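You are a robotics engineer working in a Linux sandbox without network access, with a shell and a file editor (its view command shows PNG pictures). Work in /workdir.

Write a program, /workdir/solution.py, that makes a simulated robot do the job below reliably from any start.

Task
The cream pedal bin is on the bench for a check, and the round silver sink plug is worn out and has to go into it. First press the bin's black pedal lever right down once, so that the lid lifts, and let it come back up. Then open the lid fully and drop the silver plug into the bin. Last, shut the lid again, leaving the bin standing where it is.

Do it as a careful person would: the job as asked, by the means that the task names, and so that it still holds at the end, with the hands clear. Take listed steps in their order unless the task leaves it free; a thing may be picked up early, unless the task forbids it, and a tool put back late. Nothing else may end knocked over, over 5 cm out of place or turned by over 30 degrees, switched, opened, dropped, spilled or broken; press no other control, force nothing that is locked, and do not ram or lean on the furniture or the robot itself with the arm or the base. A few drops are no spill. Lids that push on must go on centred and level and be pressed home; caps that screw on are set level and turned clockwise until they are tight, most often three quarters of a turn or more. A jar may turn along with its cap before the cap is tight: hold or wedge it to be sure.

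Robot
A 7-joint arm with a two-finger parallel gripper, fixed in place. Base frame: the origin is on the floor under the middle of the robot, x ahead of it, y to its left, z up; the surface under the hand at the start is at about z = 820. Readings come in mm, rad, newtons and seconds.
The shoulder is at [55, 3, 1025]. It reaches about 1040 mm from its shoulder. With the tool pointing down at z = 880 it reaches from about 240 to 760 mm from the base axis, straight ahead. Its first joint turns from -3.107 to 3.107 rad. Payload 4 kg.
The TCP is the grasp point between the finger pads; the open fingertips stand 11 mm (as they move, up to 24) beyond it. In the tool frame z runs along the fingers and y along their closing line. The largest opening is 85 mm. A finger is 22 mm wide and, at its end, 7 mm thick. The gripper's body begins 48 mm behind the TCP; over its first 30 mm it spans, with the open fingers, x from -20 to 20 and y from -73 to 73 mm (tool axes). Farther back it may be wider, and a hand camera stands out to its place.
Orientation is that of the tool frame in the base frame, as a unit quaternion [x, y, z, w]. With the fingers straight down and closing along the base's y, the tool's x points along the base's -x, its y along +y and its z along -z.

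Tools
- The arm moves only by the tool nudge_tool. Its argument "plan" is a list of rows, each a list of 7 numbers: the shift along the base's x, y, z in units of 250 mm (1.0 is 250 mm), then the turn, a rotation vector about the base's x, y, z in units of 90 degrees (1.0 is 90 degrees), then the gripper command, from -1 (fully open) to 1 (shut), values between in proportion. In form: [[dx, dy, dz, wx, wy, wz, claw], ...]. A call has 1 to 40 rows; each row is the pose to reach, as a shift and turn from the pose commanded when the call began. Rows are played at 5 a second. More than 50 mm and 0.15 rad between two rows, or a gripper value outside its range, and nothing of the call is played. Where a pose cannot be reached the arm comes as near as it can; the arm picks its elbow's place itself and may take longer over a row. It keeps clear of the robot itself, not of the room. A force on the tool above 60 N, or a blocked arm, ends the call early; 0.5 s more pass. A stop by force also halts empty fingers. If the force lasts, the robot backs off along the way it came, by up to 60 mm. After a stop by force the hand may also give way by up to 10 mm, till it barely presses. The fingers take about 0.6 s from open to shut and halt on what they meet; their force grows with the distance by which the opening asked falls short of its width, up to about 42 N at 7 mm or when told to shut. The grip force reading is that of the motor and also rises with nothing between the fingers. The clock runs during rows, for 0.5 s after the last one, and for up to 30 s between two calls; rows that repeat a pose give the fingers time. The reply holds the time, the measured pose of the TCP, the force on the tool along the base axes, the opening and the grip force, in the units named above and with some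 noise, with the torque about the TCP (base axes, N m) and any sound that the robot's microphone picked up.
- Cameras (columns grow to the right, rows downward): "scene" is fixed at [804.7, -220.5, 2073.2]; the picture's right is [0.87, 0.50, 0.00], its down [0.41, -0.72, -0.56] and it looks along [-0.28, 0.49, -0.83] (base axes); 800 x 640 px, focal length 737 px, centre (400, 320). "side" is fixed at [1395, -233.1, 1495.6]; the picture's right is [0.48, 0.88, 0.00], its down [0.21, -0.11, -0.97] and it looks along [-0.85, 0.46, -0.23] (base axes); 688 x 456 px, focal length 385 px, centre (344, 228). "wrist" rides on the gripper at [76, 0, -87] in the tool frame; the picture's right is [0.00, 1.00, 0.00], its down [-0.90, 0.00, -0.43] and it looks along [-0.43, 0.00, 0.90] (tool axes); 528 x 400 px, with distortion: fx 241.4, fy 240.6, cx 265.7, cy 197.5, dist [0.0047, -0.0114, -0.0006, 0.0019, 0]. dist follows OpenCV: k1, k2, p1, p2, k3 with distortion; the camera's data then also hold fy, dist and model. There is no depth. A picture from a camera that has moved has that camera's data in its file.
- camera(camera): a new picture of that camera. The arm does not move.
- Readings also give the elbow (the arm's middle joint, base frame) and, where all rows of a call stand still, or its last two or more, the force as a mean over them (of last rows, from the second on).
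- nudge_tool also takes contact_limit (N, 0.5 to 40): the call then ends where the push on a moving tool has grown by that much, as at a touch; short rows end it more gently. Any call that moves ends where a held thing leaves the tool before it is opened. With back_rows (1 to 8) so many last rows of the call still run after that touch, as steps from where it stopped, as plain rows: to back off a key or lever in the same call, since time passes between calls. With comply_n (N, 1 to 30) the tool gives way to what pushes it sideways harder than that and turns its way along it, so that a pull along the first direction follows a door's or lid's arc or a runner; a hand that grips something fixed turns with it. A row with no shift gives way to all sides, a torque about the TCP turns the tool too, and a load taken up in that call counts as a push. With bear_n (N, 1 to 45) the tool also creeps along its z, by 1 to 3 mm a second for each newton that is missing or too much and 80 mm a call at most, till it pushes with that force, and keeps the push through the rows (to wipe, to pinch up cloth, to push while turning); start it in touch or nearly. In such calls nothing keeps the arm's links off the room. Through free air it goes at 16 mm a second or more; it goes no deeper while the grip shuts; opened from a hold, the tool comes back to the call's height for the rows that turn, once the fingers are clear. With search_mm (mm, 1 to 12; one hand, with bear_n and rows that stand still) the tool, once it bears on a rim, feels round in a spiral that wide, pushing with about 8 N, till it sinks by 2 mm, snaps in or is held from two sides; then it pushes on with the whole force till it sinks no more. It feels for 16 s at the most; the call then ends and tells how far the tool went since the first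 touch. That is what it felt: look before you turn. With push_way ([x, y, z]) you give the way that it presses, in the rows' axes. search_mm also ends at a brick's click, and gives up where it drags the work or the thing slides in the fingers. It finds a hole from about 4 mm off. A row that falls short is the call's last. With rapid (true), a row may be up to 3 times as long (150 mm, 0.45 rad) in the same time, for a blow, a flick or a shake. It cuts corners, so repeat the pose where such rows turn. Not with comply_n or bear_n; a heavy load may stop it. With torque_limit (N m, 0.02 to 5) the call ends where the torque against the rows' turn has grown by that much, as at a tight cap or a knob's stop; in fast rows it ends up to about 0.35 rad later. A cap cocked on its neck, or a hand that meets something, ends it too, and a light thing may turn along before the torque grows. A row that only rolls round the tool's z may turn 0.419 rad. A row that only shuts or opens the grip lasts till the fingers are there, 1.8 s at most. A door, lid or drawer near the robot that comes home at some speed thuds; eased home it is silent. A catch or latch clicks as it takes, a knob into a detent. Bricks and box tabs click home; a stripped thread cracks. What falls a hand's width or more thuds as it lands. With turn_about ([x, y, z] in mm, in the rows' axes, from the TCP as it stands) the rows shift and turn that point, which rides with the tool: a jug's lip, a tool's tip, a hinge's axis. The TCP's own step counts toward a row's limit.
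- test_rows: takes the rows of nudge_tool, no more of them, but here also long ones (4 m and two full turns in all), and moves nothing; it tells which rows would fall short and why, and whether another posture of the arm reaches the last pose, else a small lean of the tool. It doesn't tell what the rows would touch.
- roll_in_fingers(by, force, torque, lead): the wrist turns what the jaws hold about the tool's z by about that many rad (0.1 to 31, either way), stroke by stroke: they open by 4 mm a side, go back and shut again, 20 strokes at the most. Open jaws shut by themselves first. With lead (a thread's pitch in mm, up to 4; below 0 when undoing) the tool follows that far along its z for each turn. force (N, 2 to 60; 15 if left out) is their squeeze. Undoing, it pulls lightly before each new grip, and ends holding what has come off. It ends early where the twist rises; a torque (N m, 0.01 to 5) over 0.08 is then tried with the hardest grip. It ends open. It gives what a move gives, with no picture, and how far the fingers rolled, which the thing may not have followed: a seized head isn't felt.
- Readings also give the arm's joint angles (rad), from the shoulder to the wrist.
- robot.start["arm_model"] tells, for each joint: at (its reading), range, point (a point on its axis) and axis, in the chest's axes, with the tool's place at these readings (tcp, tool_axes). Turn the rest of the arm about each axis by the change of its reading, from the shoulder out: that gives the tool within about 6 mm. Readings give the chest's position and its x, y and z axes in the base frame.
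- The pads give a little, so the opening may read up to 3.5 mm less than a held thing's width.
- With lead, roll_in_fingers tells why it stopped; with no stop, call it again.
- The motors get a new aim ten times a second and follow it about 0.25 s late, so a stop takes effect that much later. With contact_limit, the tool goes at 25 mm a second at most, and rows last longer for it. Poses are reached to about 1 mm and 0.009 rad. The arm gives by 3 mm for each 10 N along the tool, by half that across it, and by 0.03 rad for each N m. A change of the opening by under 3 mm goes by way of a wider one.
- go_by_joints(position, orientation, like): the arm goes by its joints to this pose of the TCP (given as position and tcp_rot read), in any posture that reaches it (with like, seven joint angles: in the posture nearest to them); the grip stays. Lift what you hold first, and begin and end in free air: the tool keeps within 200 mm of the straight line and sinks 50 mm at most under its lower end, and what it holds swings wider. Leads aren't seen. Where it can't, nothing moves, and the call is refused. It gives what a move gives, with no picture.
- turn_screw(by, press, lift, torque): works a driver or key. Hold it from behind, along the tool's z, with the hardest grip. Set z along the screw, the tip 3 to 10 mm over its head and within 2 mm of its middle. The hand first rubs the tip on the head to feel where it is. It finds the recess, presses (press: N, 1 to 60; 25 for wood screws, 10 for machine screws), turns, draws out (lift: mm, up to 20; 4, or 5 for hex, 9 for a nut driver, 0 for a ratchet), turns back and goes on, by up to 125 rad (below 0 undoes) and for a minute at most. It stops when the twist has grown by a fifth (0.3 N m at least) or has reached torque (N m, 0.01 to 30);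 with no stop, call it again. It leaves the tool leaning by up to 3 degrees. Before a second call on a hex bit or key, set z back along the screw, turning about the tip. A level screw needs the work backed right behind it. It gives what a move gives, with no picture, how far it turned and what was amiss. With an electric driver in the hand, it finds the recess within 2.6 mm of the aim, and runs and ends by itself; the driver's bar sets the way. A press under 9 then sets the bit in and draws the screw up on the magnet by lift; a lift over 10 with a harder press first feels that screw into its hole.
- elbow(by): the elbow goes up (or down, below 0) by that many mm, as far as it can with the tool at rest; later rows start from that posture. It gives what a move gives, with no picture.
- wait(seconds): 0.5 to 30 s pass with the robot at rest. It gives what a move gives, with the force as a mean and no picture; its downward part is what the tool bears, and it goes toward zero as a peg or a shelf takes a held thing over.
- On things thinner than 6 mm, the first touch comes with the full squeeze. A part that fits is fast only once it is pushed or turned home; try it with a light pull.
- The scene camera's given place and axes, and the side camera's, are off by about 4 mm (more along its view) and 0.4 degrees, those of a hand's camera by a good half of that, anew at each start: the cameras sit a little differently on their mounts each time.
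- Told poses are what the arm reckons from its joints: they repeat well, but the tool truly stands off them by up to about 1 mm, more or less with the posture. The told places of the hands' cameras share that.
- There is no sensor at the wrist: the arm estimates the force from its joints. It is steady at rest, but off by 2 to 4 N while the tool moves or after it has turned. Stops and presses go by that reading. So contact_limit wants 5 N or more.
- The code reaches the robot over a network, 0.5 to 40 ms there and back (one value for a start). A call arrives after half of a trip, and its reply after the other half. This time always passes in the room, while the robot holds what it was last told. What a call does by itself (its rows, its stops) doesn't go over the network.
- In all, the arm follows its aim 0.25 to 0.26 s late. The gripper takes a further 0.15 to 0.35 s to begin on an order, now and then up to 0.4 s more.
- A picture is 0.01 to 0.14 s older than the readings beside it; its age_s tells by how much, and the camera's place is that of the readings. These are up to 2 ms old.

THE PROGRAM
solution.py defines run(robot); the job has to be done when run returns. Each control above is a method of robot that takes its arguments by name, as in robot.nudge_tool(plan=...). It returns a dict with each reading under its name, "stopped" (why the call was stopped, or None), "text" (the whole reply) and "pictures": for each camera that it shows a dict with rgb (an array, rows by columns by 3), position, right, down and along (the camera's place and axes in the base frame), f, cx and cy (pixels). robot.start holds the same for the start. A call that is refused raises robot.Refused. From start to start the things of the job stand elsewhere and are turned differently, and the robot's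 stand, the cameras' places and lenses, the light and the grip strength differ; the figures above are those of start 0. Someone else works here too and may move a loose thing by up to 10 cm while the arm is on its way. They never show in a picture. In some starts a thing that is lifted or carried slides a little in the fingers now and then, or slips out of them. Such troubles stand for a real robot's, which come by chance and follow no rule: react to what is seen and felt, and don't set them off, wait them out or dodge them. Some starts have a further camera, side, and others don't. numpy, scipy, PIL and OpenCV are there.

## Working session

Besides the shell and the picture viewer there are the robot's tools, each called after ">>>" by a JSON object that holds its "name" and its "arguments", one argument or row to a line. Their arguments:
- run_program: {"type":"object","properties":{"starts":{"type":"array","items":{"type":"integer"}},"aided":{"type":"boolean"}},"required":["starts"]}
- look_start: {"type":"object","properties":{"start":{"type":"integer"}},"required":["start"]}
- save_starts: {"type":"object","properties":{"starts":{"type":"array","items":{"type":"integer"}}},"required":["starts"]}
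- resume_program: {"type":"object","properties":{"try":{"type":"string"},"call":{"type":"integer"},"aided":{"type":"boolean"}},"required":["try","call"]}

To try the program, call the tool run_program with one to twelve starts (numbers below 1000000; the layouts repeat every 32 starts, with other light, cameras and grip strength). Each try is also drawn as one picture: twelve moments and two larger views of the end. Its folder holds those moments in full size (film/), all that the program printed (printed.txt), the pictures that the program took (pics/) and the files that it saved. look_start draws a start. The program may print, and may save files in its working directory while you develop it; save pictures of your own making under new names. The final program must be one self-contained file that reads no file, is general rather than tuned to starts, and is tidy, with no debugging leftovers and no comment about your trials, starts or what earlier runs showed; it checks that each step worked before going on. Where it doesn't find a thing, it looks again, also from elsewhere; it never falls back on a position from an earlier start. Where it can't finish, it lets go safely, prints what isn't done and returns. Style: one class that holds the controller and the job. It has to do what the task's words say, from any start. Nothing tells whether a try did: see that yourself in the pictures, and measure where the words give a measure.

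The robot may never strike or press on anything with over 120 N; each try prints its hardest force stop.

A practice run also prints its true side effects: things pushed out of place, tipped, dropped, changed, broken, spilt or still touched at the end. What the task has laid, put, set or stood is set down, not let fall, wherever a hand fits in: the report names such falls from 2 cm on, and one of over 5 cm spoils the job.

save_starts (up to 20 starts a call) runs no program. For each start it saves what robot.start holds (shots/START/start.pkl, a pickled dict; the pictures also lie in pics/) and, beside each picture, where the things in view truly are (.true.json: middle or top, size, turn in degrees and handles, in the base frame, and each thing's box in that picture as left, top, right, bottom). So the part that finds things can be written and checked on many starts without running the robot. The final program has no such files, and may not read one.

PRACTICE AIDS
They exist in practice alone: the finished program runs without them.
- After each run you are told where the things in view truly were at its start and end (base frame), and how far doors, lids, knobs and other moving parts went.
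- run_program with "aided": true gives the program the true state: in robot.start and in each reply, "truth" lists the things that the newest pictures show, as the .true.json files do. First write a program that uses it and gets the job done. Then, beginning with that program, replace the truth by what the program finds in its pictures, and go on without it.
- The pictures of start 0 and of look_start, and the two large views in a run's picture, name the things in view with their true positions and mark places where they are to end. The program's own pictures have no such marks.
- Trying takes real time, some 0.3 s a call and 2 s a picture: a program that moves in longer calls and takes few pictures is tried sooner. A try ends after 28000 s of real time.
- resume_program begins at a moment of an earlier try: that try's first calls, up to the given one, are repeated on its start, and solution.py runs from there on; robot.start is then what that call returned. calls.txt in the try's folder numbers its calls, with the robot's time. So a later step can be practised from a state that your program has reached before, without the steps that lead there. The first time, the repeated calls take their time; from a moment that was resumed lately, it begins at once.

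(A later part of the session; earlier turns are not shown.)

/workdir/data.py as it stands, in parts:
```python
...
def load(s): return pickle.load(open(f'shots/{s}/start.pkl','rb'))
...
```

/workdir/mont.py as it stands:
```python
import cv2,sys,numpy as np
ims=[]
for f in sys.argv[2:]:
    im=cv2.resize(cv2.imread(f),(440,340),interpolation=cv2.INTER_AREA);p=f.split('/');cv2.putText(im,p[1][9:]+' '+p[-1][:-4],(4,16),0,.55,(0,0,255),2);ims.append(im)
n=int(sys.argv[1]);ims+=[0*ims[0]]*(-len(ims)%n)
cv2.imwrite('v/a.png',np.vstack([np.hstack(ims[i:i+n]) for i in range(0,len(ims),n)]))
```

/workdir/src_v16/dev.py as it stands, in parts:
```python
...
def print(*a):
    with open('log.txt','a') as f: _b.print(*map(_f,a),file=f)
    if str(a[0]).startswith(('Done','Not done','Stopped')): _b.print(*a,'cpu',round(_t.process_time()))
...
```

View /workdir/v/b.png

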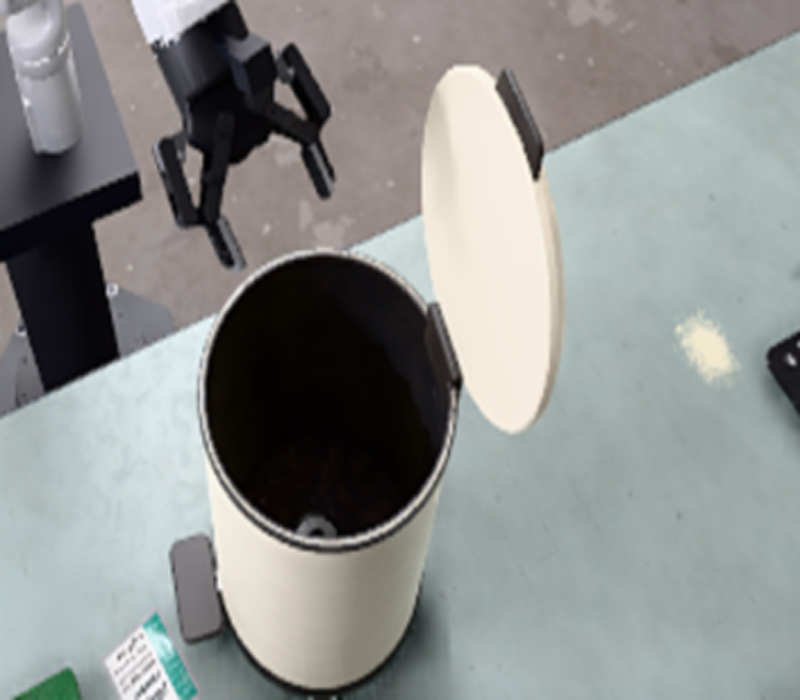

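View /workdir/v/a.png

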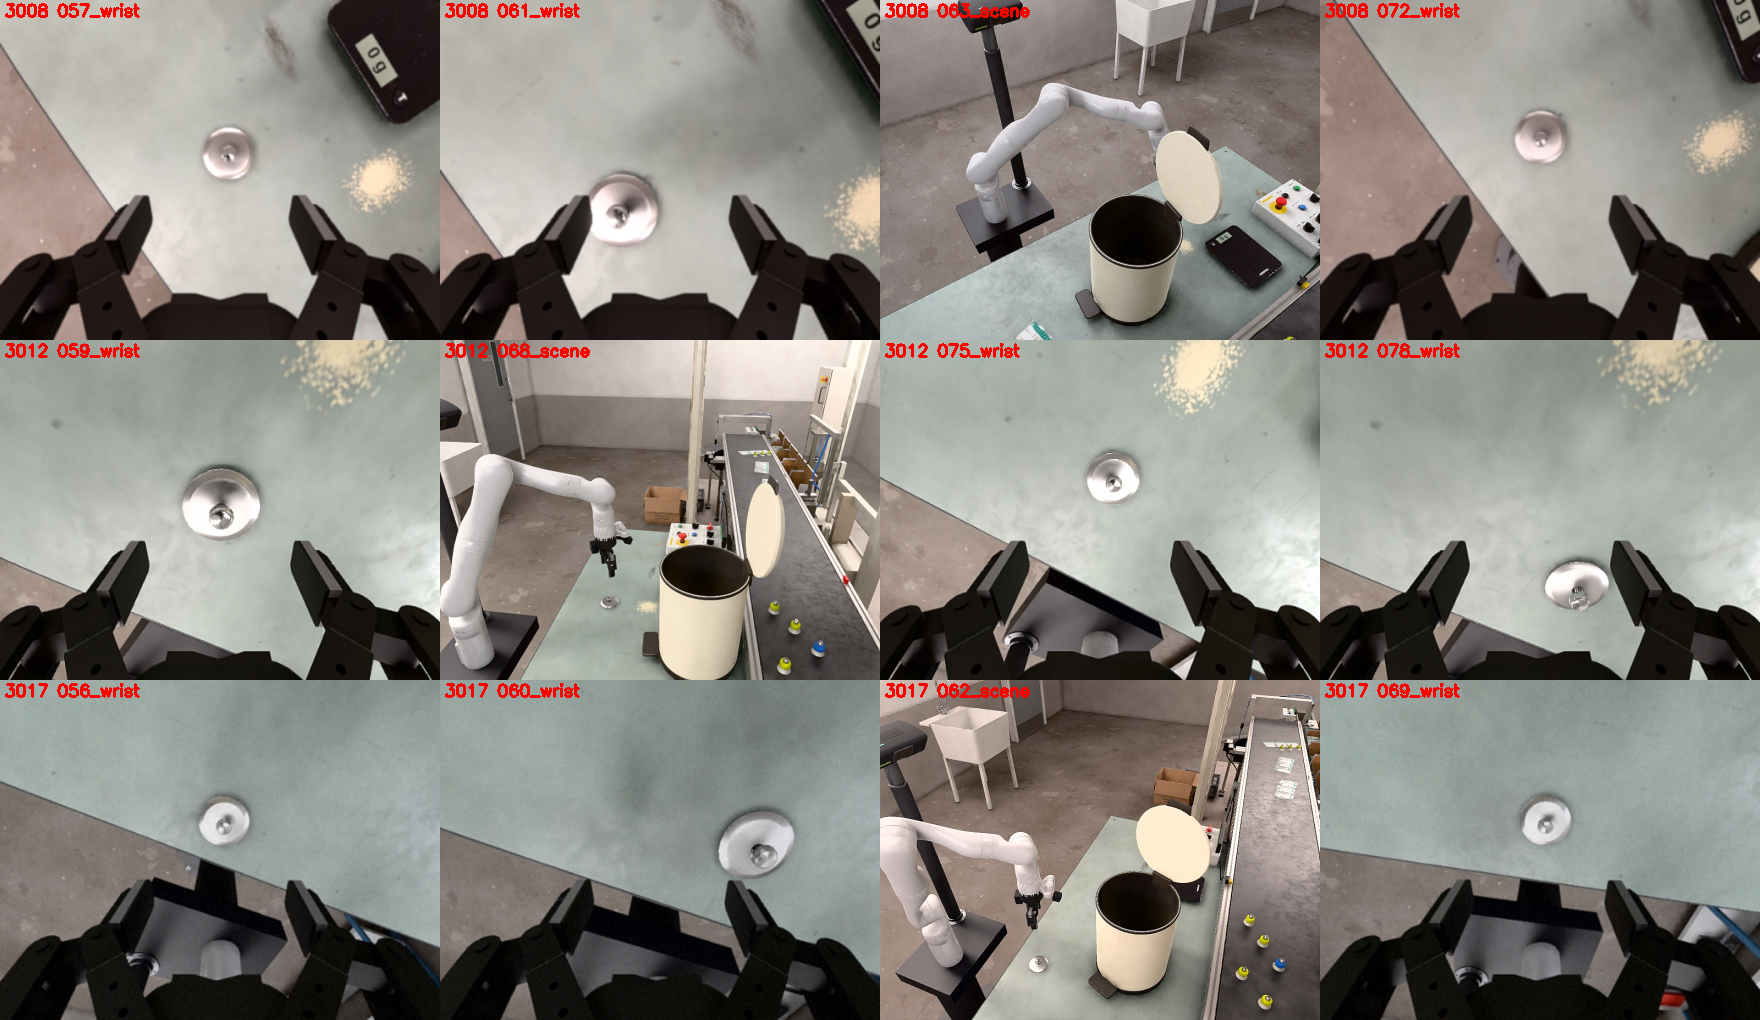

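>>> {"name": "run_program", "arguments": {
  "starts": [3020,3021,3022,3023,3024,3025,3026,3027,3028,3029],
  "aided": false
}}

```text
start 3020: the program ran to its end; ended at 150 s after 72 calls; force stops 0; side effects: none; picture: runs/032_start3020/film.png
truly, at the start (base frame, mm): pedal middle [621.0, -169.0, 859.0], turned to -0.0 degrees (shut 0.0, open 6.0); pedal bin lid middle [652.0, -315.0, 1183.0], turned to -0.0 degrees (shut 0.0, open 94.0); plug middle [788.0, 119.0, 833.0], turned -163.0 degrees; pedal bin middle [653.0, -316.0, 992.0], turned -168.0 degrees
truly, at the end (base frame, mm): pedal middle [622.0, -169.0, 859.0], turned to -0.0 degrees (shut 0.0, open 6.0); pedal bin lid middle [652.0, -315.0, 1183.0], turned to -0.0 degrees (shut 0.0, open 94.0); plug middle [653.0, -318.0, 857.0], turned 146.0 degrees; pedal bin middle [653.0, -316.0, 992.0], turned -168.0 degrees
truly, parts that move: pedal turns from 0 (shut) to 6 (open) degrees: -0 at the start, -0 to 6.5 on the way, -0 at the end; pedal bin lid turns from 0 (shut) to 94 (open) degrees: -0 at the start, -0 to 94 on the way, -0 at the end; spares drawer slides from 0 (shut) to 340 (open) mm: 0 at the start, 0 to 0 on the way, 0 at the end; tool drawer slides from 0 (shut) to 340 (open) mm: 0 at the start, 0 to 0 on the way, 0 at the end; check scale tare button slides from 0 (shut) to 2 (open) mm: -0 at the start, -0 to -0 on the way, -0 at the end
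Done.

start 3021: the program ran to its end; ended at 175 s after 89 calls; force stops 0; side effects: none; picture: runs/032_start3021/film.png
truly, at the start (base frame, mm): pedal middle [335.0, 546.0, 859.0], turned to -0.0 degrees (shut 0.0, open 6.0); pedal bin lid middle [479.0, 583.0, 1183.0], turned to -0.0 degrees (shut 0.0, open 94.0); plug middle [137.0, 509.0, 833.0], turned -41.0 degrees; pedal bin middle [480.0, 583.0, 992.0], turned -76.0 degrees
truly, at the end (base frame, mm): pedal middle [335.0, 546.0, 859.0], turned to -0.0 degrees (shut 0.0, open 6.0); pedal bin lid middle [479.0, 583.0, 1183.0], turned to -0.0 degrees (shut 0.0, open 94.0); plug middle [483.0, 584.0, 857.0], turned -17.0 degrees; pedal bin middle [480.0, 583.0, 992.0], turned -76.0 degrees
truly, parts that move: pedal turns from 0 (shut) to 6 (open) degrees: -0 at the start, -0 to 6.5 on the way, -0 at the end; pedal bin lid turns from 0 (shut) to 94 (open) degrees: -0 at the start, -0 to 94 on the way, -0 at the end; spares drawer slides from 0 (shut) to 340 (open) mm: 0 at the start, 0 to 0 on the way, 0 at the end
Done.

start 3022: the program ran to its end; ended at 150 s after 72 calls; force stops 0; side effects: none; picture: runs/032_start3022/film.png
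truly, at the start (base frame, mm): pedal middle [361.0, -452.0, 859.0], turned to -0.0 degrees (shut 0.0, open 6.0); pedal bin lid middle [308.0, -591.0, 1183.0], turned to -0.0 degrees (shut 0.0, open 94.0); plug middle [334.0, -194.0, 833.0], turned -57.0 degrees; pedal bin middle [308.0, -592.0, 992.0], turned 159.0 degrees
truly, at the end (base frame, mm): pedal middle [361.0, -452.0, 859.0], turned to -0.0 degrees (shut 0.0, open 6.0); pedal bin lid middle [308.0, -591.0, 1183.0], turned to -0.0 degrees (shut 0.0, open 94.0); plug middle [308.0, -590.0, 857.0], turned -94.0 degrees; pedal bin middle [308.0, -592.0, 992.0], turned 159.0 degrees
truly, parts that move: pedal turns from 0 (shut) to 6 (open) degrees: -0 at the start, -0 to 6.5 on the way, -0 at the end; pedal bin lid turns from 0 (shut) to 94 (open) degrees: -0 at the start, -0 to 94 on the way, -0 at the end; check scale tare button slides from 0 (shut) to 2 (open) mm: -0 at the start, -0 to -0 on the way, -0 at the end; spares drawer slides from 0 (shut) to 340 (open) mm: 0 at the start, 0 to 0 on the way, 0 at the end
Done.

start 3023: the program ran to its end; ended at 177 s after 95 calls; force stops 0; side effects: none; picture: runs/032_start3023/film.png
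truly, at the start (base frame, mm): pedal middle [705.0, -274.0, 859.0], turned to -0.0 degrees (shut 0.0, open 6.0); pedal bin lid middle [793.0, -154.0, 1183.0], turned to -0.0 degrees (shut 0.0, open 94.0); plug middle [667.0, 221.0, 833.0], turned 168.0 degrees; pedal bin middle [794.0, -153.0, 992.0], turned -36.0 degrees
truly, at the end (base frame, mm): pedal middle [705.0, -274.0, 859.0], turned to -0.0 degrees (shut 0.0, open 6.0); pedal bin lid middle [793.0, -154.0, 1183.0], turned to -0.0 degrees (shut 0.0, open 94.0); plug middle [793.0, -150.0, 857.0], turned 128.0 degrees; pedal bin middle [794.0, -153.0, 992.0], turned -36.0 degrees
truly, parts that move: pedal turns from 0 (shut) to 6 (open) degrees: -0 at the start, -0 to 6.5 on the way, -0 at the end; pedal bin lid turns from 0 (shut) to 94 (open) degrees: -0 at the start, -0 to 94 on the way, -0 at the end; tool drawer slides from 0 (shut) to 340 (open) mm: 0 at the start, 0 to 0 on the way, 0 at the end; spares drawer slides from 0 (shut) to 340 (open) mm: 0 at the start, 0 to 0 on the way, 0 at the end; check scale tare button slides from 0 (shut) to 2 (open) mm: -0 at the start, -0 to -0 on the way, -0 at the end
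Done.

start 3024: the program ran to its end; ended at 158 s after 73 calls; force stops 0; side effects: none; picture: runs/032_start3024/film.png
truly, at the start (base frame, mm): pedal middle [659.0, 225.0, 859.0], turned to -0.0 degrees (shut 0.0, open 6.0); pedal bin lid middle [776.0, 133.0, 1183.0], turned to -0.0 degrees (shut 0.0, open 94.0); plug middle [474.0, 315.0, 833.0], turned 37.0 degrees; pedal bin middle [777.0, 132.0, 992.0], turned -128.0 degrees; weed killer sachet middle [655.0, -221.0, 823.0], turned 13.0 degrees; sponge middle [650.0, -346.0, 836.0]; weed killer sachet middle [780.0, -216.0, 823.0], turned 7.0 degrees
truly, at the end (base frame, mm): pedal middle [659.0, 225.0, 859.0], turned to -0.0 degrees (shut 0.0, open 6.0); pedal bin lid middle [776.0, 133.0, 1183.0], turned to -0.0 degrees (shut 0.0, open 94.0); plug middle [779.0, 133.0, 857.0], turned 10.0 degrees; pedal bin middle [777.0, 132.0, 992.0], turned -128.0 degrees
truly, parts that move: pedal turns from 0 (shut) to 6 (open) degrees: -0 at the start, -0 to 6.5 on the way, -0 at the end; pedal bin lid turns from 0 (shut) to 94 (open) degrees: -0 at the start, -0 to 94 on the way, -0 at the end; spares drawer slides from 0 (shut) to 340 (open) mm: 0 at the start, 0 to 0 on the way, 0 at the end; check scale tare button slides from 0 (shut) to 2 (open) mm: -0 at the start, -0 to -0 on the way, -0 at the end
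Done.

start 3025: the program ran to its end; ended at 158 s after 75 calls; force stops 0; side effects: none; picture: runs/032_start3025/film.png
truly, at the start (base frame, mm): pedal middle [658.0, 56.0, 859.0], turned to -0.0 degrees (shut 0.0, open 6.0); pedal bin lid middle [704.0, -86.0, 1183.0], turned to -0.0 degrees (shut 0.0, open 94.0); plug middle [298.0, 105.0, 833.0], turned 1.0 degrees; pedal bin middle [704.0, -87.0, 992.0], turned -162.0 degrees; spares drawer middle [412.0, 68.0, 701.0], slid to 0.0 (shut 0.0, open 340.0)
truly, at the end (base frame, mm): pedal middle [658.0, 56.0, 859.0], turned to -0.0 degrees (shut 0.0, open 6.0); pedal bin lid middle [704.0, -86.0, 1183.0], turned to -0.0 degrees (shut 0.0, open 94.0); plug middle [698.0, -82.0, 857.0], turned -38.0 degrees; pedal bin middle [704.0, -87.0, 992.0], turned -162.0 degrees
truly, parts that move: pedal turns from 0 (shut) to 6 (open) degrees: -0 at the start, -0 to 6.5 on the way, -0 at the end; pedal bin lid turns from 0 (shut) to 94 (open) degrees: -0 at the start, -0 to 94 on the way, -0 at the end; spares drawer slides from 0 (shut) to 340 (open) mm: 0 at the start, 0 to 0 on the way, 0 at the end; check scale tare button slides from 0 (shut) to 2 (open) mm: -0 at the start, -0 to -0 on the way, -0 at the end
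Done.

start 3026: the program ran to its end; ended at 199 s after 89 calls; force stops 0; side effects: none; picture: runs/032_start3026/film.png
truly, at the start (base frame, mm): pedal middle [512.0, 207.0, 859.0], turned to -0.0 degrees (shut 0.0, open 6.0); pedal bin lid middle [637.0, 126.0, 1183.0], turned to -0.0 degrees (shut 0.0, open 94.0); plug middle [443.0, 480.0, 833.0], turned -140.0 degrees; pedal bin middle [638.0, 125.0, 992.0], turned -123.0 degrees; weed killer sachet middle [580.0, -240.0, 823.0], turned 13.0 degrees
truly, at the end (base frame, mm): pedal middle [513.0, 207.0, 859.0], turned to -0.0 degrees (shut 0.0, open 6.0); pedal bin lid middle [762.0, 44.0, 1294.0], turned to 94.0 degrees (shut 0.0, open 94.0); plug middle [632.0, 123.0, 857.0], turned -172.0 degrees; pedal bin middle [638.0, 125.0, 992.0], turned -123.0 degrees
truly, parts that move: pedal turns from 0 (shut) to 6 (open) degrees: -0 at the start, -0 to 6.5 on the way, -0 at the end; pedal bin lid turns from 0 (shut) to 94 (open) degrees: -0 at the start, -0 to 94 on the way, 94 at the end; spares drawer slides from 0 (shut) to 340 (open) mm: 0 at the start, 0 to 0 on the way, 0 at the end; check scale tare button slides from 0 (shut) to 2 (open) mm: -0 at the start, -0 to -0 on the way, -0 at the end
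Stopped: the bin cannot be made out from near by.
Not done: shut the lid.

start 3027: the program ran to its end; ended at 152 s after 72 calls; force stops 0; side effects: none; picture: runs/032_start3027/film.png
truly, at the start (base frame, mm): pedal middle [621.0, -231.0, 859.0], turned to -0.0 degrees (shut 0.0, open 6.0); pedal bin lid middle [732.0, -330.0, 1183.0], turned to -0.0 degrees (shut 0.0, open 94.0); plug middle [810.0, 240.0, 833.0], turned -86.0 degrees; pedal bin middle [733.0, -331.0, 992.0], turned -132.0 degrees
truly, at the end (base frame, mm): pedal middle [621.0, -231.0, 859.0], turned to -0.0 degrees (shut 0.0, open 6.0); pedal bin lid middle [732.0, -330.0, 1183.0], turned to -0.0 degrees (shut 0.0, open 94.0); plug middle [732.0, -330.0, 857.0], turned -139.0 degrees; pedal bin middle [733.0, -331.0, 992.0], turned -132.0 degrees
truly, parts that move: pedal turns from 0 (shut) to 6 (open) degrees: -0 at the start, -0 to 6.5 on the way, -0 at the end; pedal bin lid turns from 0 (shut) to 94 (open) degrees: -0 at the start, -0 to 94 on the way, -0 at the end; spares drawer slides from 0 (shut) to 340 (open) mm: 0 at the start, 0 to 0 on the way, 0 at the end; check scale tare button slides from 0 (shut) to 2 (open) mm: -0 at the start, -0 to -0 on the way, -0 at the end; emergency stop slides from 0 (shut) to 8 (open) mm: 0 at the start, 0 to 0 on the way, 0 at the end; belt stop button slides from 0 (shut) to 4 (open) mm: -0 at the start, -0 to -0 on the way, -0 at the end; count reset button slides from 0 (shut) to 4 (open) mm: -0 at the start, -0 to -0 on the way, -0 at the end; belt start button slides from 0 (shut) to 4 (open) mm: -0 at the start, -0 to -0 on the way, -0 at the end
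Done.

start 3028: the program ran to its end; ended at 212 s after 107 calls; force stops 0; side effects: none; picture: runs/032_start3028/film.png
truly, at the start (base frame, mm): pedal middle [424.0, 417.0, 859.0], turned to -0.0 degrees (shut 0.0, open 6.0); pedal bin lid middle [573.0, 417.0, 1183.0], turned to -0.0 degrees (shut 0.0, open 94.0); plug middle [33.0, 665.0, 833.0], turned -100.0 degrees; pedal bin middle [574.0, 417.0, 992.0], turned -90.0 degrees
truly, at the end (base frame, mm): pedal middle [424.0, 417.0, 859.0], turned to -0.0 degrees (shut 0.0, open 6.0); pedal bin lid middle [573.0, 417.0, 1183.0], turned to -0.0 degrees (shut 0.0, open 94.0); plug middle [570.0, 416.0, 857.0], turned -179.0 degrees; pedal bin middle [574.0, 417.0, 992.0], turned -90.0 degrees
truly, parts that move: pedal turns from 0 (shut) to 6 (open) degrees: -0 at the start, -0 to 6.5 on the way, -0 at the end; pedal bin lid turns from 0 (shut) to 94 (open) degrees: -0 at the start, -0 to 94 on the way, -0 at the end; spares drawer slides from 0 (shut) to 340 (open) mm: 0 at the start, 0 to 0 on the way, 0 at the end; emergency stop slides from 0 (shut) to 8 (open) mm: 0 at the start, 0 to 0 on the way, 0 at the end; belt stop button slides from 0 (shut) to 4 (open) mm: -0 at the start, -0 to -0 on the way, -0 at the end; belt start button slides from 0 (shut) to 4 (open) mm: -0 at the start, -0 to -0 on the way, -0 at the end; count reset button slides from 0 (shut) to 4 (open) mm: -0 at the start, -0 to -0 on the way, -0 at the end; belt direction switch turns from 0 (shut) to 60 (open) degrees: 0 at the start, 0 to 0 on the way, 0 at the end
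Done.

start 3029: the program ran to its end; ended at 171 s after 77 calls; force stops 0; side effects: none; picture: runs/032_start3029/film.png
truly, at the start (base frame, mm): pedal middle [425.0, -222.0, 859.0], turned to -0.0 degrees (shut 0.0, open 6.0); pedal bin lid middle [516.0, -340.0, 1183.0], turned to -0.0 degrees (shut 0.0, open 94.0); plug middle [656.0, 31.0, 833.0], turned -94.0 degrees; pedal bin middle [516.0, -341.0, 992.0], turned -142.0 degrees
truly, at the end (base frame, mm): pedal middle [425.0, -222.0, 859.0], turned to -0.0 degrees (shut 0.0, open 6.0); pedal bin lid middle [516.0, -340.0, 1183.0], turned to -0.0 degrees (shut 0.0, open 94.0); pedal bin middle [516.0, -341.0, 992.0], turned -142.0 degrees
truly, parts that move: pedal turns from 0 (shut) to 6 (open) degrees: -0 at the start, -0 to 6.5 on the way, -0 at the end; pedal bin lid turns from 0 (shut) to 94 (open) degrees: -0 at the start, -0 to 94 on the way, -0 at the end; spares drawer slides from 0 (shut) to 340 (open) mm: 0 at the start, 0 to 0 on the way, 0 at the end; check scale tare button slides from 0 (shut) to 2 (open) mm: -0 at the start, -0 to -0 on the way, -0 at the end
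Done.
```

>>> {"name": "run_program", "arguments": {
  "starts": [3030,3031,3032,3033,3034,3035,3036,3037,3038,3039],
  "aided": false
}}

```text
start 3030: the program ran to its end; ended at 212 s after 101 calls; force stops 0; side effects: none; picture: runs/033_start3030/film.png
truly, at the start (base frame, mm): pedal middle [317.0, 432.0, 859.0], turned to -0.0 degrees (shut 0.0, open 6.0); pedal bin lid middle [447.0, 505.0, 1183.0], turned to -0.0 degrees (shut 0.0, open 94.0); plug middle [26.0, 556.0, 833.0], turned -91.0 degrees; pedal bin middle [448.0, 506.0, 992.0], turned -61.0 degrees; weed killer sachet middle [663.0, 182.0, 823.0], turned 58.0 degrees; sponge middle [747.0, 90.0, 836.0]; tool drawer middle [653.0, 141.0, 701.0], slid to 0.0 (shut 0.0, open 340.0); ink pad middle [853.0, 5.0, 828.0], turned -45.0 degrees; rubber stamp middle [829.0, 185.0, 859.0], turned -45.0 degrees; weed killer sachet middle [747.0, 274.0, 823.0], turned 52.0 degrees
truly, at the end (base frame, mm): pedal middle [317.0, 432.0, 859.0], turned to -0.0 degrees (shut 0.0, open 6.0); pedal bin lid middle [447.0, 505.0, 1183.0], turned to -0.0 degrees (shut 0.0, open 94.0); plug middle [449.0, 509.0, 857.0], turned 122.0 degrees; pedal bin middle [448.0, 506.0, 992.0], turned -61.0 degrees
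truly, parts that move: pedal turns from 0 (shut) to 6 (open) degrees: -0 at the start, -0 to 6.5 on the way, -0 at the end; pedal bin lid turns from 0 (shut) to 94 (open) degrees: -0 at the start, -0 to 94 on the way, -0 at the end; tool drawer slides from 0 (shut) to 340 (open) mm: 0 at the start, 0 to 0 on the way, 0 at the end; spares drawer slides from 0 (shut) to 340 (open) mm: 0 at the start, 0 to 0 on the way, 0 at the end; check scale tare button slides from 0 (shut) to 2 (open) mm: -0 at the start, -0 to -0 on the way, -0 at the end
Done.

start 3031: the program ran to its end; ended at 176 s after 83 calls; force stops 0; side effects: none; picture: runs/033_start3031/film.png
truly, at the start (base frame, mm): pedal middle [388.0, -413.0, 859.0], turned to -0.0 degrees (shut 0.0, open 6.0); pedal bin lid middle [528.0, -465.0, 1183.0], turned to -0.0 degrees (shut 0.0, open 94.0); plug middle [751.0, -314.0, 833.0], turned -34.0 degrees; pedal bin middle [529.0, -465.0, 992.0], turned -110.0 degrees
truly, at the end (base frame, mm): pedal middle [388.0, -414.0, 859.0], turned to -0.0 degrees (shut 0.0, open 6.0); pedal bin lid middle [528.0, -465.0, 1183.0], turned to -0.0 degrees (shut 0.0, open 94.0); plug middle [536.0, -459.0, 857.0], turned -13.0 degrees; pedal bin middle [529.0, -465.0, 992.0], turned -110.0 degrees
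truly, parts that move: pedal turns from 0 (shut) to 6 (open) degrees: -0 at the start, -0 to 6.5 on the way, -0 at the end; pedal bin lid turns from 0 (shut) to 94 (open) degrees: -0 at the start, -0 to 94 on the way, -0 at the end; spares drawer slides from 0 (shut) to 340 (open) mm: 0 at the start, 0 to 0 on the way, 0 at the end; tool drawer slides from 0 (shut) to 340 (open) mm: 0 at the start, 0 to 0 on the way, 0 at the end; check scale tare button slides from 0 (shut) to 2 (open) mm: -0 at the start, -0 to -0 on the way, -0 at the end
Done.

start 3032: the program ran to its end; ended at 158 s after 72 calls; force stops 0; side effects: none; picture: runs/033_start3032/film.png
truly, at the start (base frame, mm): pedal middle [639.0, -38.0, 859.0], turned to -0.0 degrees (shut 0.0, open 6.0); pedal bin lid middle [780.0, -87.0, 1183.0], turned to -0.0 degrees (shut 0.0, open 94.0); plug middle [641.0, 202.0, 833.0], turned 99.0 degrees; pedal bin middle [781.0, -87.0, 992.0], turned -109.0 degrees
truly, at the end (base frame, mm): pedal middle [639.0, -38.0, 859.0], turned to -0.0 degrees (shut 0.0, open 6.0); pedal bin lid middle [780.0, -87.0, 1183.0], turned to -0.0 degrees (shut 0.0, open 94.0); plug middle [778.0, -82.0, 857.0], turned 59.0 degrees; pedal bin middle [781.0, -87.0, 992.0], turned -109.0 degrees
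truly, parts that move: pedal turns from 0 (shut) to 6 (open) degrees: -0 at the start, -0 to 6.5 on the way, -0 at the end; pedal bin lid turns from 0 (shut) to 94 (open) degrees: -0 at the start, -0 to 94 on the way, -0 at the end; spares drawer slides from 0 (shut) to 340 (open) mm: 0 at the start, 0 to 0 on the way, 0 at the end; check scale tare button slides from 0 (shut) to 2 (open) mm: -0 at the start, -0 to -0 on the way, -0 at the end
Done.

start 3033: the program ran to its end; ended at 150 s after 70 calls; force stops 0; side effects: none; picture: runs/033_start3033/film.png
truly, at the start (base frame, mm): pedal middle [547.0, -98.0, 859.0], turned to -0.0 degrees (shut 0.0, open 6.0); pedal bin lid middle [609.0, -234.0, 1183.0], turned to -0.0 degrees (shut 0.0, open 94.0); plug middle [649.0, 63.0, 833.0], turned 179.0 degrees; pedal bin middle [609.0, -235.0, 992.0], turned -156.0 degrees; check scale tare button middle [714.0, 175.0, 839.0], slid to -0.0 (shut 0.0, open 2.0)
truly, at the end (base frame, mm): pedal middle [547.0, -98.0, 859.0], turned to -0.0 degrees (shut 0.0, open 6.0); pedal bin lid middle [609.0, -234.0, 1183.0], turned to -0.0 degrees (shut 0.0, open 94.0); plug middle [606.0, -238.0, 857.0], turned 162.0 degrees; pedal bin middle [609.0, -235.0, 992.0], turned -156.0 degrees
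truly, parts that move: pedal turns from 0 (shut) to 6 (open) degrees: -0 at the start, -0 to 6.5 on the way, -0 at the end; pedal bin lid turns from 0 (shut) to 94 (open) degrees: -0 at the start, -0 to 94 on the way, -0 at the end; check scale tare button slides from 0 (shut) to 2 (open) mm: -0 at the start, -0 to -0 on the way, -0 at the end; emergency stop slides from 0 (shut) to 8 (open) mm: 0 at the start, 0 to 0 on the way, 0 at the end; spares drawer slides from 0 (shut) to 340 (open) mm: 0 at the start, 0 to 0 on the way, 0 at the end
Done.

start 3034: the program ran to its end; ended at 150 s after 72 calls; force stops 0; side effects: none; picture: runs/033_start3034/film.png
truly, at the start (base frame, mm): pedal middle [417.0, -498.0, 859.0], turned to -0.0 degrees (shut 0.0, open 6.0); pedal bin lid middle [565.0, -482.0, 1183.0], turned to -0.0 degrees (shut 0.0, open 94.0); plug middle [598.0, -142.0, 833.0], turned 170.0 degrees; pedal bin middle [566.0, -482.0, 992.0], turned -84.0 degrees
truly, at the end (base frame, mm): pedal middle [417.0, -498.0, 859.0], turned to -0.0 degrees (shut 0.0, open 6.0); pedal bin lid middle [565.0, -482.0, 1183.0], turned to -0.0 degrees (shut 0.0, open 94.0); plug middle [566.0, -479.0, 857.0], turned 129.0 degrees; pedal bin middle [566.0, -482.0, 992.0], turned -84.0 degrees
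truly, parts that move: pedal turns from 0 (shut) to 6 (open) degrees: -0 at the start, -0 to 6.5 on the way, -0 at the end; pedal bin lid turns from 0 (shut) to 94 (open) degrees: -0 at the start, -0 to 94 on the way, -0 at the end; spares drawer slides from 0 (shut) to 340 (open) mm: 0 at the start, 0 to 0 on the way, 0 at the end; check scale tare button slides from 0 (shut) to 2 (open) mm: -0 at the start, -0 to -0 on the way, -0 at the end
Done.

start 3035: the program ran to its end; ended at 161 s after 72 calls; force stops 0; side effects: none; picture: runs/033_start3035/film.png
truly, at the start (base frame, mm): pedal middle [559.0, 36.0, 859.0], turned to -0.0 degrees (shut 0.0, open 6.0); pedal bin lid middle [704.0, 71.0, 1183.0], turned to -0.0 degrees (shut 0.0, open 94.0); plug middle [264.0, 365.0, 833.0], turned 153.0 degrees; pedal bin middle [705.0, 71.0, 992.0], turned -76.0 degrees; check scale tare button middle [614.0, 275.0, 839.0], slid to -0.0 (shut 0.0, open 2.0); check scale middle [700.0, 330.0, 829.0], turned -90.0 degrees
truly, at the end (base frame, mm): pedal middle [559.0, 36.0, 859.0], turned to -0.0 degrees (shut 0.0, open 6.0); pedal bin lid middle [704.0, 71.0, 1183.0], turned to -0.0 degrees (shut 0.0, open 94.0); plug middle [703.0, 70.0, 857.0], turned 101.0 degrees; pedal bin middle [705.0, 71.0, 992.0], turned -77.0 degrees
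truly, parts that move: pedal turns from 0 (shut) to 6 (open) degrees: -0 at the start, -0 to 6.5 on the way, -0 at the end; pedal bin lid turns from 0 (shut) to 94 (open) degrees: -0 at the start, -0 to 94 on the way, -0 at the end; check scale tare button slides from 0 (shut) to 2 (open) mm: -0 at the start, -0 to -0 on the way, -0 at the end; spares drawer slides from 0 (shut) to 340 (open) mm: 0 at the start, 0 to 0 on the way, 0 at the end; emergency stop slides from 0 (shut) to 8 (open) mm: 0 at the start, 0 to 0 on the way, 0 at the end; belt stop button slides from 0 (shut) to 4 (open) mm: -0 at the start, -0 to -0 on the way, -0 at the end
Done.

start 3036: the program ran to its end; ended at 159 s after 72 calls; force stops 0; side effects: none; picture: runs/033_start3036/film.png
truly, at the start (base frame, mm): pedal middle [603.0, 164.0, 859.0], turned to -0.0 degrees (shut 0.0, open 6.0); pedal bin lid middle [745.0, 119.0, 1183.0], turned to -0.0 degrees (shut 0.0, open 94.0); plug middle [507.0, 455.0, 833.0], turned 156.0 degrees; pedal bin middle [746.0, 119.0, 992.0], turned -108.0 degrees; weed killer sachet middle [555.0, -113.0, 823.0], turned 13.0 degrees; sponge middle [550.0, -238.0, 836.0]; rubber stamp middle [675.0, -228.0, 859.0], turned -90.0 degrees; weed killer sachet middle [680.0, -108.0, 823.0], turned 7.0 degrees; ink pad middle [565.0, -373.0, 828.0], turned -90.0 degrees; weed killer sachet middle [805.0, -113.0, 823.0], turned -5.0 degrees
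truly, at the end (base frame, mm): pedal middle [603.0, 164.0, 859.0], turned to -0.0 degrees (shut 0.0, open 6.0); pedal bin lid middle [745.0, 119.0, 1183.0], turned to -0.0 degrees (shut 0.0, open 94.0); plug middle [746.0, 122.0, 857.0], turned 114.0 degrees; pedal bin middle [746.0, 119.0, 992.0], turned -108.0 degrees
truly, parts that move: pedal turns from 0 (shut) to 6 (open) degrees: -0 at the start, -0 to 6.5 on the way, -0 at the end; pedal bin lid turns from 0 (shut) to 94 (open) degrees: -0 at the start, -0 to 94 on the way, -0 at the end; spares drawer slides from 0 (shut) to 340 (open) mm: 0 at the start, 0 to 0 on the way, 0 at the end; check scale tare button slides from 0 (shut) to 2 (open) mm: -0 at the start, -0 to -0 on the way, -0 at the end; emergency stop slides from 0 (shut) to 8 (open) mm: 0 at the start, 0 to 0 on the way, 0 at the end
Done.

start 3037: the program ran to its end; ended at 164 s after 72 calls; force stops 0; side effects: none; picture: runs/033_start3037/film.png
truly, at the start (base frame, mm): pedal middle [109.0, -493.0, 859.0], turned to -0.0 degrees (shut 0.0, open 6.0); pedal bin lid middle [248.0, -547.0, 1183.0], turned to -0.0 degrees (shut 0.0, open 94.0); plug middle [519.0, -473.0, 833.0], turned -126.0 degrees; pedal bin middle [249.0, -547.0, 992.0], turned -111.0 degrees
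truly, at the end (base frame, mm): pedal middle [109.0, -494.0, 859.0], turned to -0.0 degrees (shut 0.0, open 6.0); pedal bin lid middle [248.0, -547.0, 1183.0], turned to -0.0 degrees (shut 0.0, open 94.0); plug middle [241.0, -550.0, 857.0], turned -82.0 degrees; pedal bin middle [249.0, -547.0, 992.0], turned -111.0 degrees
truly, parts that move: pedal turns from 0 (shut) to 6 (open) degrees: -0 at the start, -0 to 6.5 on the way, -0 at the end; pedal bin lid turns from 0 (shut) to 94 (open) degrees: -0 at the start, -0 to 94 on the way, -0 at the end; spares drawer slides from 0 (shut) to 340 (open) mm: 0 at the start, 0 to 0 on the way, 0 at the end; check scale tare button slides from 0 (shut) to 2 (open) mm: -0 at the start, -0 to -0 on the way, -0 at the end
Done.

start 3038: the program ran to its end; ended at 165 s after 74 calls; force stops 0; side effects: none; picture: runs/033_start3038/film.png
truly, at the start (base frame, mm): pedal middle [429.0, -421.0, 859.0], turned to -0.0 degrees (shut 0.0, open 6.0); pedal bin lid middle [578.0, -424.0, 1183.0], turned to -0.0 degrees (shut 0.0, open 94.0); plug middle [551.0, -110.0, 833.0], turned -9.0 degrees; pedal bin middle [579.0, -424.0, 992.0], turned -91.0 degrees
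truly, at the end (base frame, mm): pedal middle [429.0, -421.0, 859.0], turned to -0.0 degrees (shut 0.0, open 6.0); pedal bin lid middle [578.0, -424.0, 1183.0], turned to -0.0 degrees (shut 0.0, open 94.0); plug middle [582.0, -425.0, 857.0], turned -39.0 degrees; pedal bin middle [579.0, -424.0, 992.0], turned -91.0 degrees
truly, parts that move: pedal turns from 0 (shut) to 6 (open) degrees: -0 at the start, -0 to 6.5 on the way, -0 at the end; pedal bin lid turns from 0 (shut) to 94 (open) degrees: -0 at the start, -0 to 94 on the way, -0 at the end; A-marked end flap turns from 0 (shut) to 150 (open) degrees: 110 at the start, 110 to 110 on the way, 110 at the end; spares drawer slides from 0 (shut) to 340 (open) mm: 0 at the start, 0 to 0 on the way, 0 at the end; tool drawer slides from 0 (shut) to 340 (open) mm: 0 at the start, 0 to 0 on the way, 0 at the end; check scale tare button slides from 0 (shut) to 2 (open) mm: -0 at the start, -0 to -0 on the way, -0 at the end
Done.

start 3039: the program ran to its end; ended at 174 s after 74 calls; force stops 0; side effects: none; picture: runs/033_start3039/film.png
truly, at the start (base frame, mm): pedal middle [346.0, 442.0, 859.0], turned to -0.0 degrees (shut 0.0, open 6.0); pedal bin lid middle [409.0, 577.0, 1183.0], turned to -0.0 degrees (shut 0.0, open 94.0); plug middle [184.0, 731.0, 833.0], turned -35.0 degrees; pedal bin middle [409.0, 578.0, 992.0], turned -25.0 degrees
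truly, at the end (base frame, mm): pedal middle [346.0, 442.0, 859.0], turned to -0.0 degrees (shut 0.0, open 6.0); pedal bin lid middle [409.0, 577.0, 1183.0], turned to -0.0 degrees (shut 0.0, open 94.0); pedal bin middle [410.0, 578.0, 992.0], turned -25.0 degrees
truly, parts that move: pedal turns from 0 (shut) to 6 (open) degrees: -0 at the start, -0 to 6.5 on the way, -0 at the end; pedal bin lid turns from 0 (shut) to 94 (open) degrees: -0 at the start, -0 to 94 on the way, -0 at the end; spares drawer slides from 0 (shut) to 340 (open) mm: 0 at the start, 0 to 0 on the way, 0 at the end; tool drawer slides from 0 (shut) to 340 (open) mm: 0 at the start, 0 to 0 on the way, 0 at the end; check scale tare button slides from 0 (shut) to 2 (open) mm: -0 at the start, -0 to -0 on the way, -0 at the end; emergency stop slides from 0 (shut) to 8 (open) mm: 0 at the start, 0 to 0 on the way, 0 at the end
Done.
```

```bash
cd /workdir; R=runs/032_start3026; ls $R/pics | grep png | tr '\n' ' '; tail -34 $R/calls.txt | tr '\n' ';'; python mont.py 4 $(ls $R/pics/*.png | tail -8); cat $(ls $R/pics/*wrist.json | tail -1)
```

```text
000_scene.png 000_side.png 000_wrist.png 001_scene.png 009_wrist.png 017_scene.png 018_side.png 026_scene.png 027_side.png 035_wrist.png 036_scene.png 044_wrist.png 055_wrist.png 056_scene.png 063_wrist.png 067_wrist.png 087_wrist.png 088_scene.png 095_wrist.png 096_scene.png 103_wrist.png 104_scene.png 111_wrist.png 56 117.2 s nudge_tool;57 117.5 s test_rows;58 124.4 s nudge_tool;59 126.4 s nudge_tool;60 128.5 s nudge_tool;61 130.0 s nudge_tool;62 132.2 s nudge_tool;63 135.8 s go_by_joints;64 138.2 s go_by_joints;65 140.6 s go_by_joints;66 140.7 s test_rows;67 141.7 s wait;68 141.7 s camera;69 142.3 s camera;70 148.8 s go_by_joints;71 158.3 s go_by_joints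;72 159.6 s go_by_joints;73 159.6 s test_rows;74 160.6 s wait;75 160.7 s camera;76 161.3 s camera;77 173.8 s go_by_joints;78 175.8 s go_by_joints;79 179.7 s go_by_joints;80 179.7 s test_rows;81 180.7 s wait;82 180.7 s camera;83 181.4 s camera;84 190.8 s go_by_joints;85 194.4 s go_by_joints;86 198.1 s go_by_joints;87 198.1 s test_rows;88 199.1 s wait;89 199.2 s camera;{"position": [495.1, -88.3, 1315.4], "right": [-0.3534, 0.8894, -0.29], "down": [-0.0639, 0.2862, 0.956], "along": [0.9332, 0.3564, -0.0443], "f": 241.4, "cx": 265.7, "cy": 197.5, "fy": 240.6, "dist": [0.0047, -0.0114, -0.0006, 0.0019, 0], "model": "radial", "age_s": 0.042}
```

View /workdir/v/a.png

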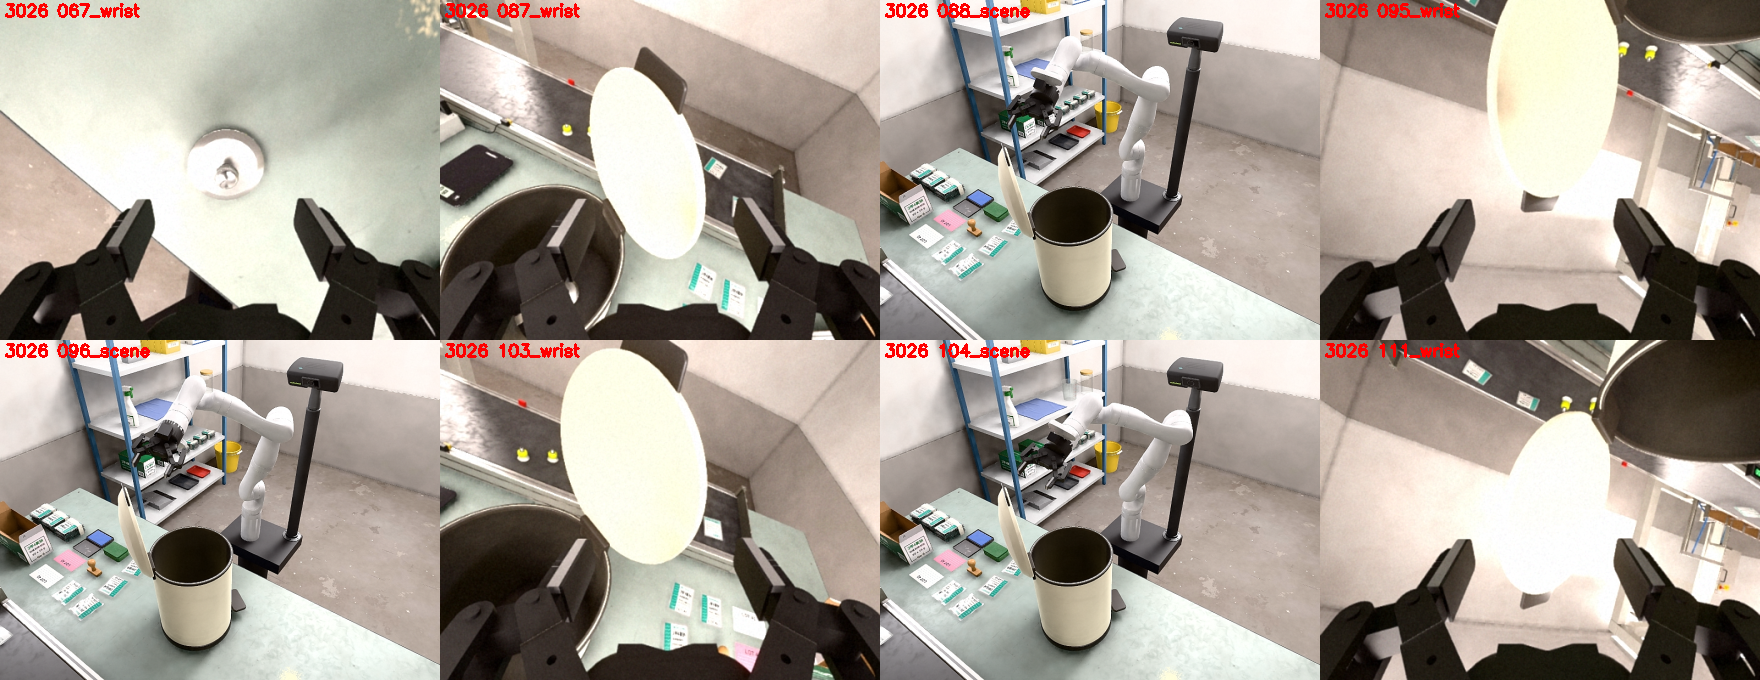

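```bash
cd /workdir && cat data.py | head -30; ls shots | sort -n | tr '\n' ' '; ls runs | cut -d_ -f1 | uniq -c | tr '\n' ' '; for s in 3026 3028; do python - <<EOF
import json,glob
for f in sorted(glob.glob('runs/032_start$s/pics/*wrist.json')):
    c=json.load(open(f));print(f[-14:-5],c['position'],c['along'])
EOF
done
```

```text
import pickle,json,glob,numpy as np
def starts(): return sorted(int(x.split('/')[1]) for x in glob.glob('shots/*'))
def load(s): return pickle.load(open(f'shots/{s}/start.pkl','rb'))
def truth(s):
    T={}
    for f in glob.glob(f'shots/{s}/pics/*.true.json'):
        for x in json.load(open(f))['things']: T[x['name']]=x
    l=T['pedal bin lid'];p=T['pedal']
    f=np.array(l['handles'][0])-l['pivot']+np.array(p['handles'][0])-p['pivot'];f[2]=0;f/=np.linalg.norm(f)
    return np.array(T['pedal bin']['centre'][:2]),np.arctan2(f[1],f[0]),np.array(T['plug']['centre'][:2]) if 'plug' in T else None
0 1 2 3 4 5 6 7 8 9 10 11 12 13 14 15 16 17 18 19 23 64 65 66 67 68 69 70 71 72 73 74 75 76 77 78 79 80 81 82 83 96 97 98 99 100 101 102 103 104 105 106 107 108 109 110 111 112 113 114 115 1000 1001 1002 1003 1004 1005 1006 1007 1008 1009 1010 1011 1012 1013 1014 1015 1016 1017 1018 1019 1020 1021 1022 1023 1024 1025 1026 1027 1028 1029 1030 1031 1032 1033 1034 1035 1036 1037 1038 1039 1040 1041 1042 1043 1044 1045 1046 1047 1048 1049 1050 1051 1052 1053 1054 1055 1056 1057 1058 1059 1060 1061 1062 1063 1064 1065 1066 1067 1068 1069 1070 1071 1072 1073 1074 1075 1076 1077 1078 1079 1080 1081 1082 1083 1084 1085 1086 1087 1088 1089 1090 1091 1092 1093 1094 1095 1096 1097 1098 1099 1100 1101 1102 1103 1104 1105 1106 1107 1108 1109 1110 1111 1112 1113 1114 1115 1116 1117 1118       1 002       1 003       1 004       1 005       1 006       4 007       1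 008       9 009       3 010       1 011       6 012       4 013       4 016       6 017       4 018       8 019      12 020       8 027       8 028      12 029       4 030      12 031      10 032      10 033 000_wrist [294.1, -52.5, 1216.6] [0.432, -0.0028, -0.9019]
009_wrist [356.3, 302.0, 1026.3] [0.7072, -0.456, -0.5402]
035_wrist [439.5, 346.5, 1311.4] [0.4773, -0.8233, -0.3073]
044_wrist [399.6, 294.8, 1341.5] [0.6756, -0.5291, -0.5134]
055_wrist [645.3, 209.2, 1455.4] [0.5203, -0.8492, 0.0905]
063_wrist [475.9, 542.6, 1075.2] [-0.2595, -0.3422, -0.9031]
067_wrist [487.7, 542.0, 984.7] [-0.2623, -0.3402, -0.903]
087_wrist [584.2, -3.4, 1513.7] [0.6646, 0.0543, -0.7453]
095_wrist [522.7, -55.1, 1379.9] [0.9352, 0.3541, 0.0123]
103_wrist [555.6, 10.7, 1469.1] [0.6947, -0.1204, -0.7091]
111_wrist [495.1, -88.3, 1315.4] [0.9332, 0.3564, -0.0443]
000_wrist [415.6, -90.1, 1216.6] [0.4289, 0.0004, -0.9034]
009_wrist [260.8, 422.0, 1025.7] [0.8416, 0.0063, -0.54]
037_wrist [322.4, 493.2, 1343.0] [0.7388, -0.4269, -0.5215]
048_wrist [536.1, 493.2, 1454.6] [0.8983, -0.4292, 0.0933]
056_wrist [39.4, 696.9, 1086.5] [0.0037, -0.2323, -0.9727]
060_wrist [31.5, 708.2, 998.9] [0.0056, -0.2319, -0.9728]
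078_wrist [340.4, 608.7, 1074.1] [-0.1837, -0.3916, -0.9016]
081_wrist [331.6, 602.1, 984.5] [-0.1803, -0.3933, -0.9016]
098_wrist [364.4, 599.1, 1074.1] [-0.1964, -0.3872, -0.9009]
101_wrist [355.8, 593.2, 984.3] [-0.194, -0.3891, -0.9006]
120_wrist [600.9, 281.9, 1513.3] [0.5246, 0.411, -0.7455]
130_wrist [321.9, 491.8, 1286.0] [0.7369, -0.4292, -0.5223]
```

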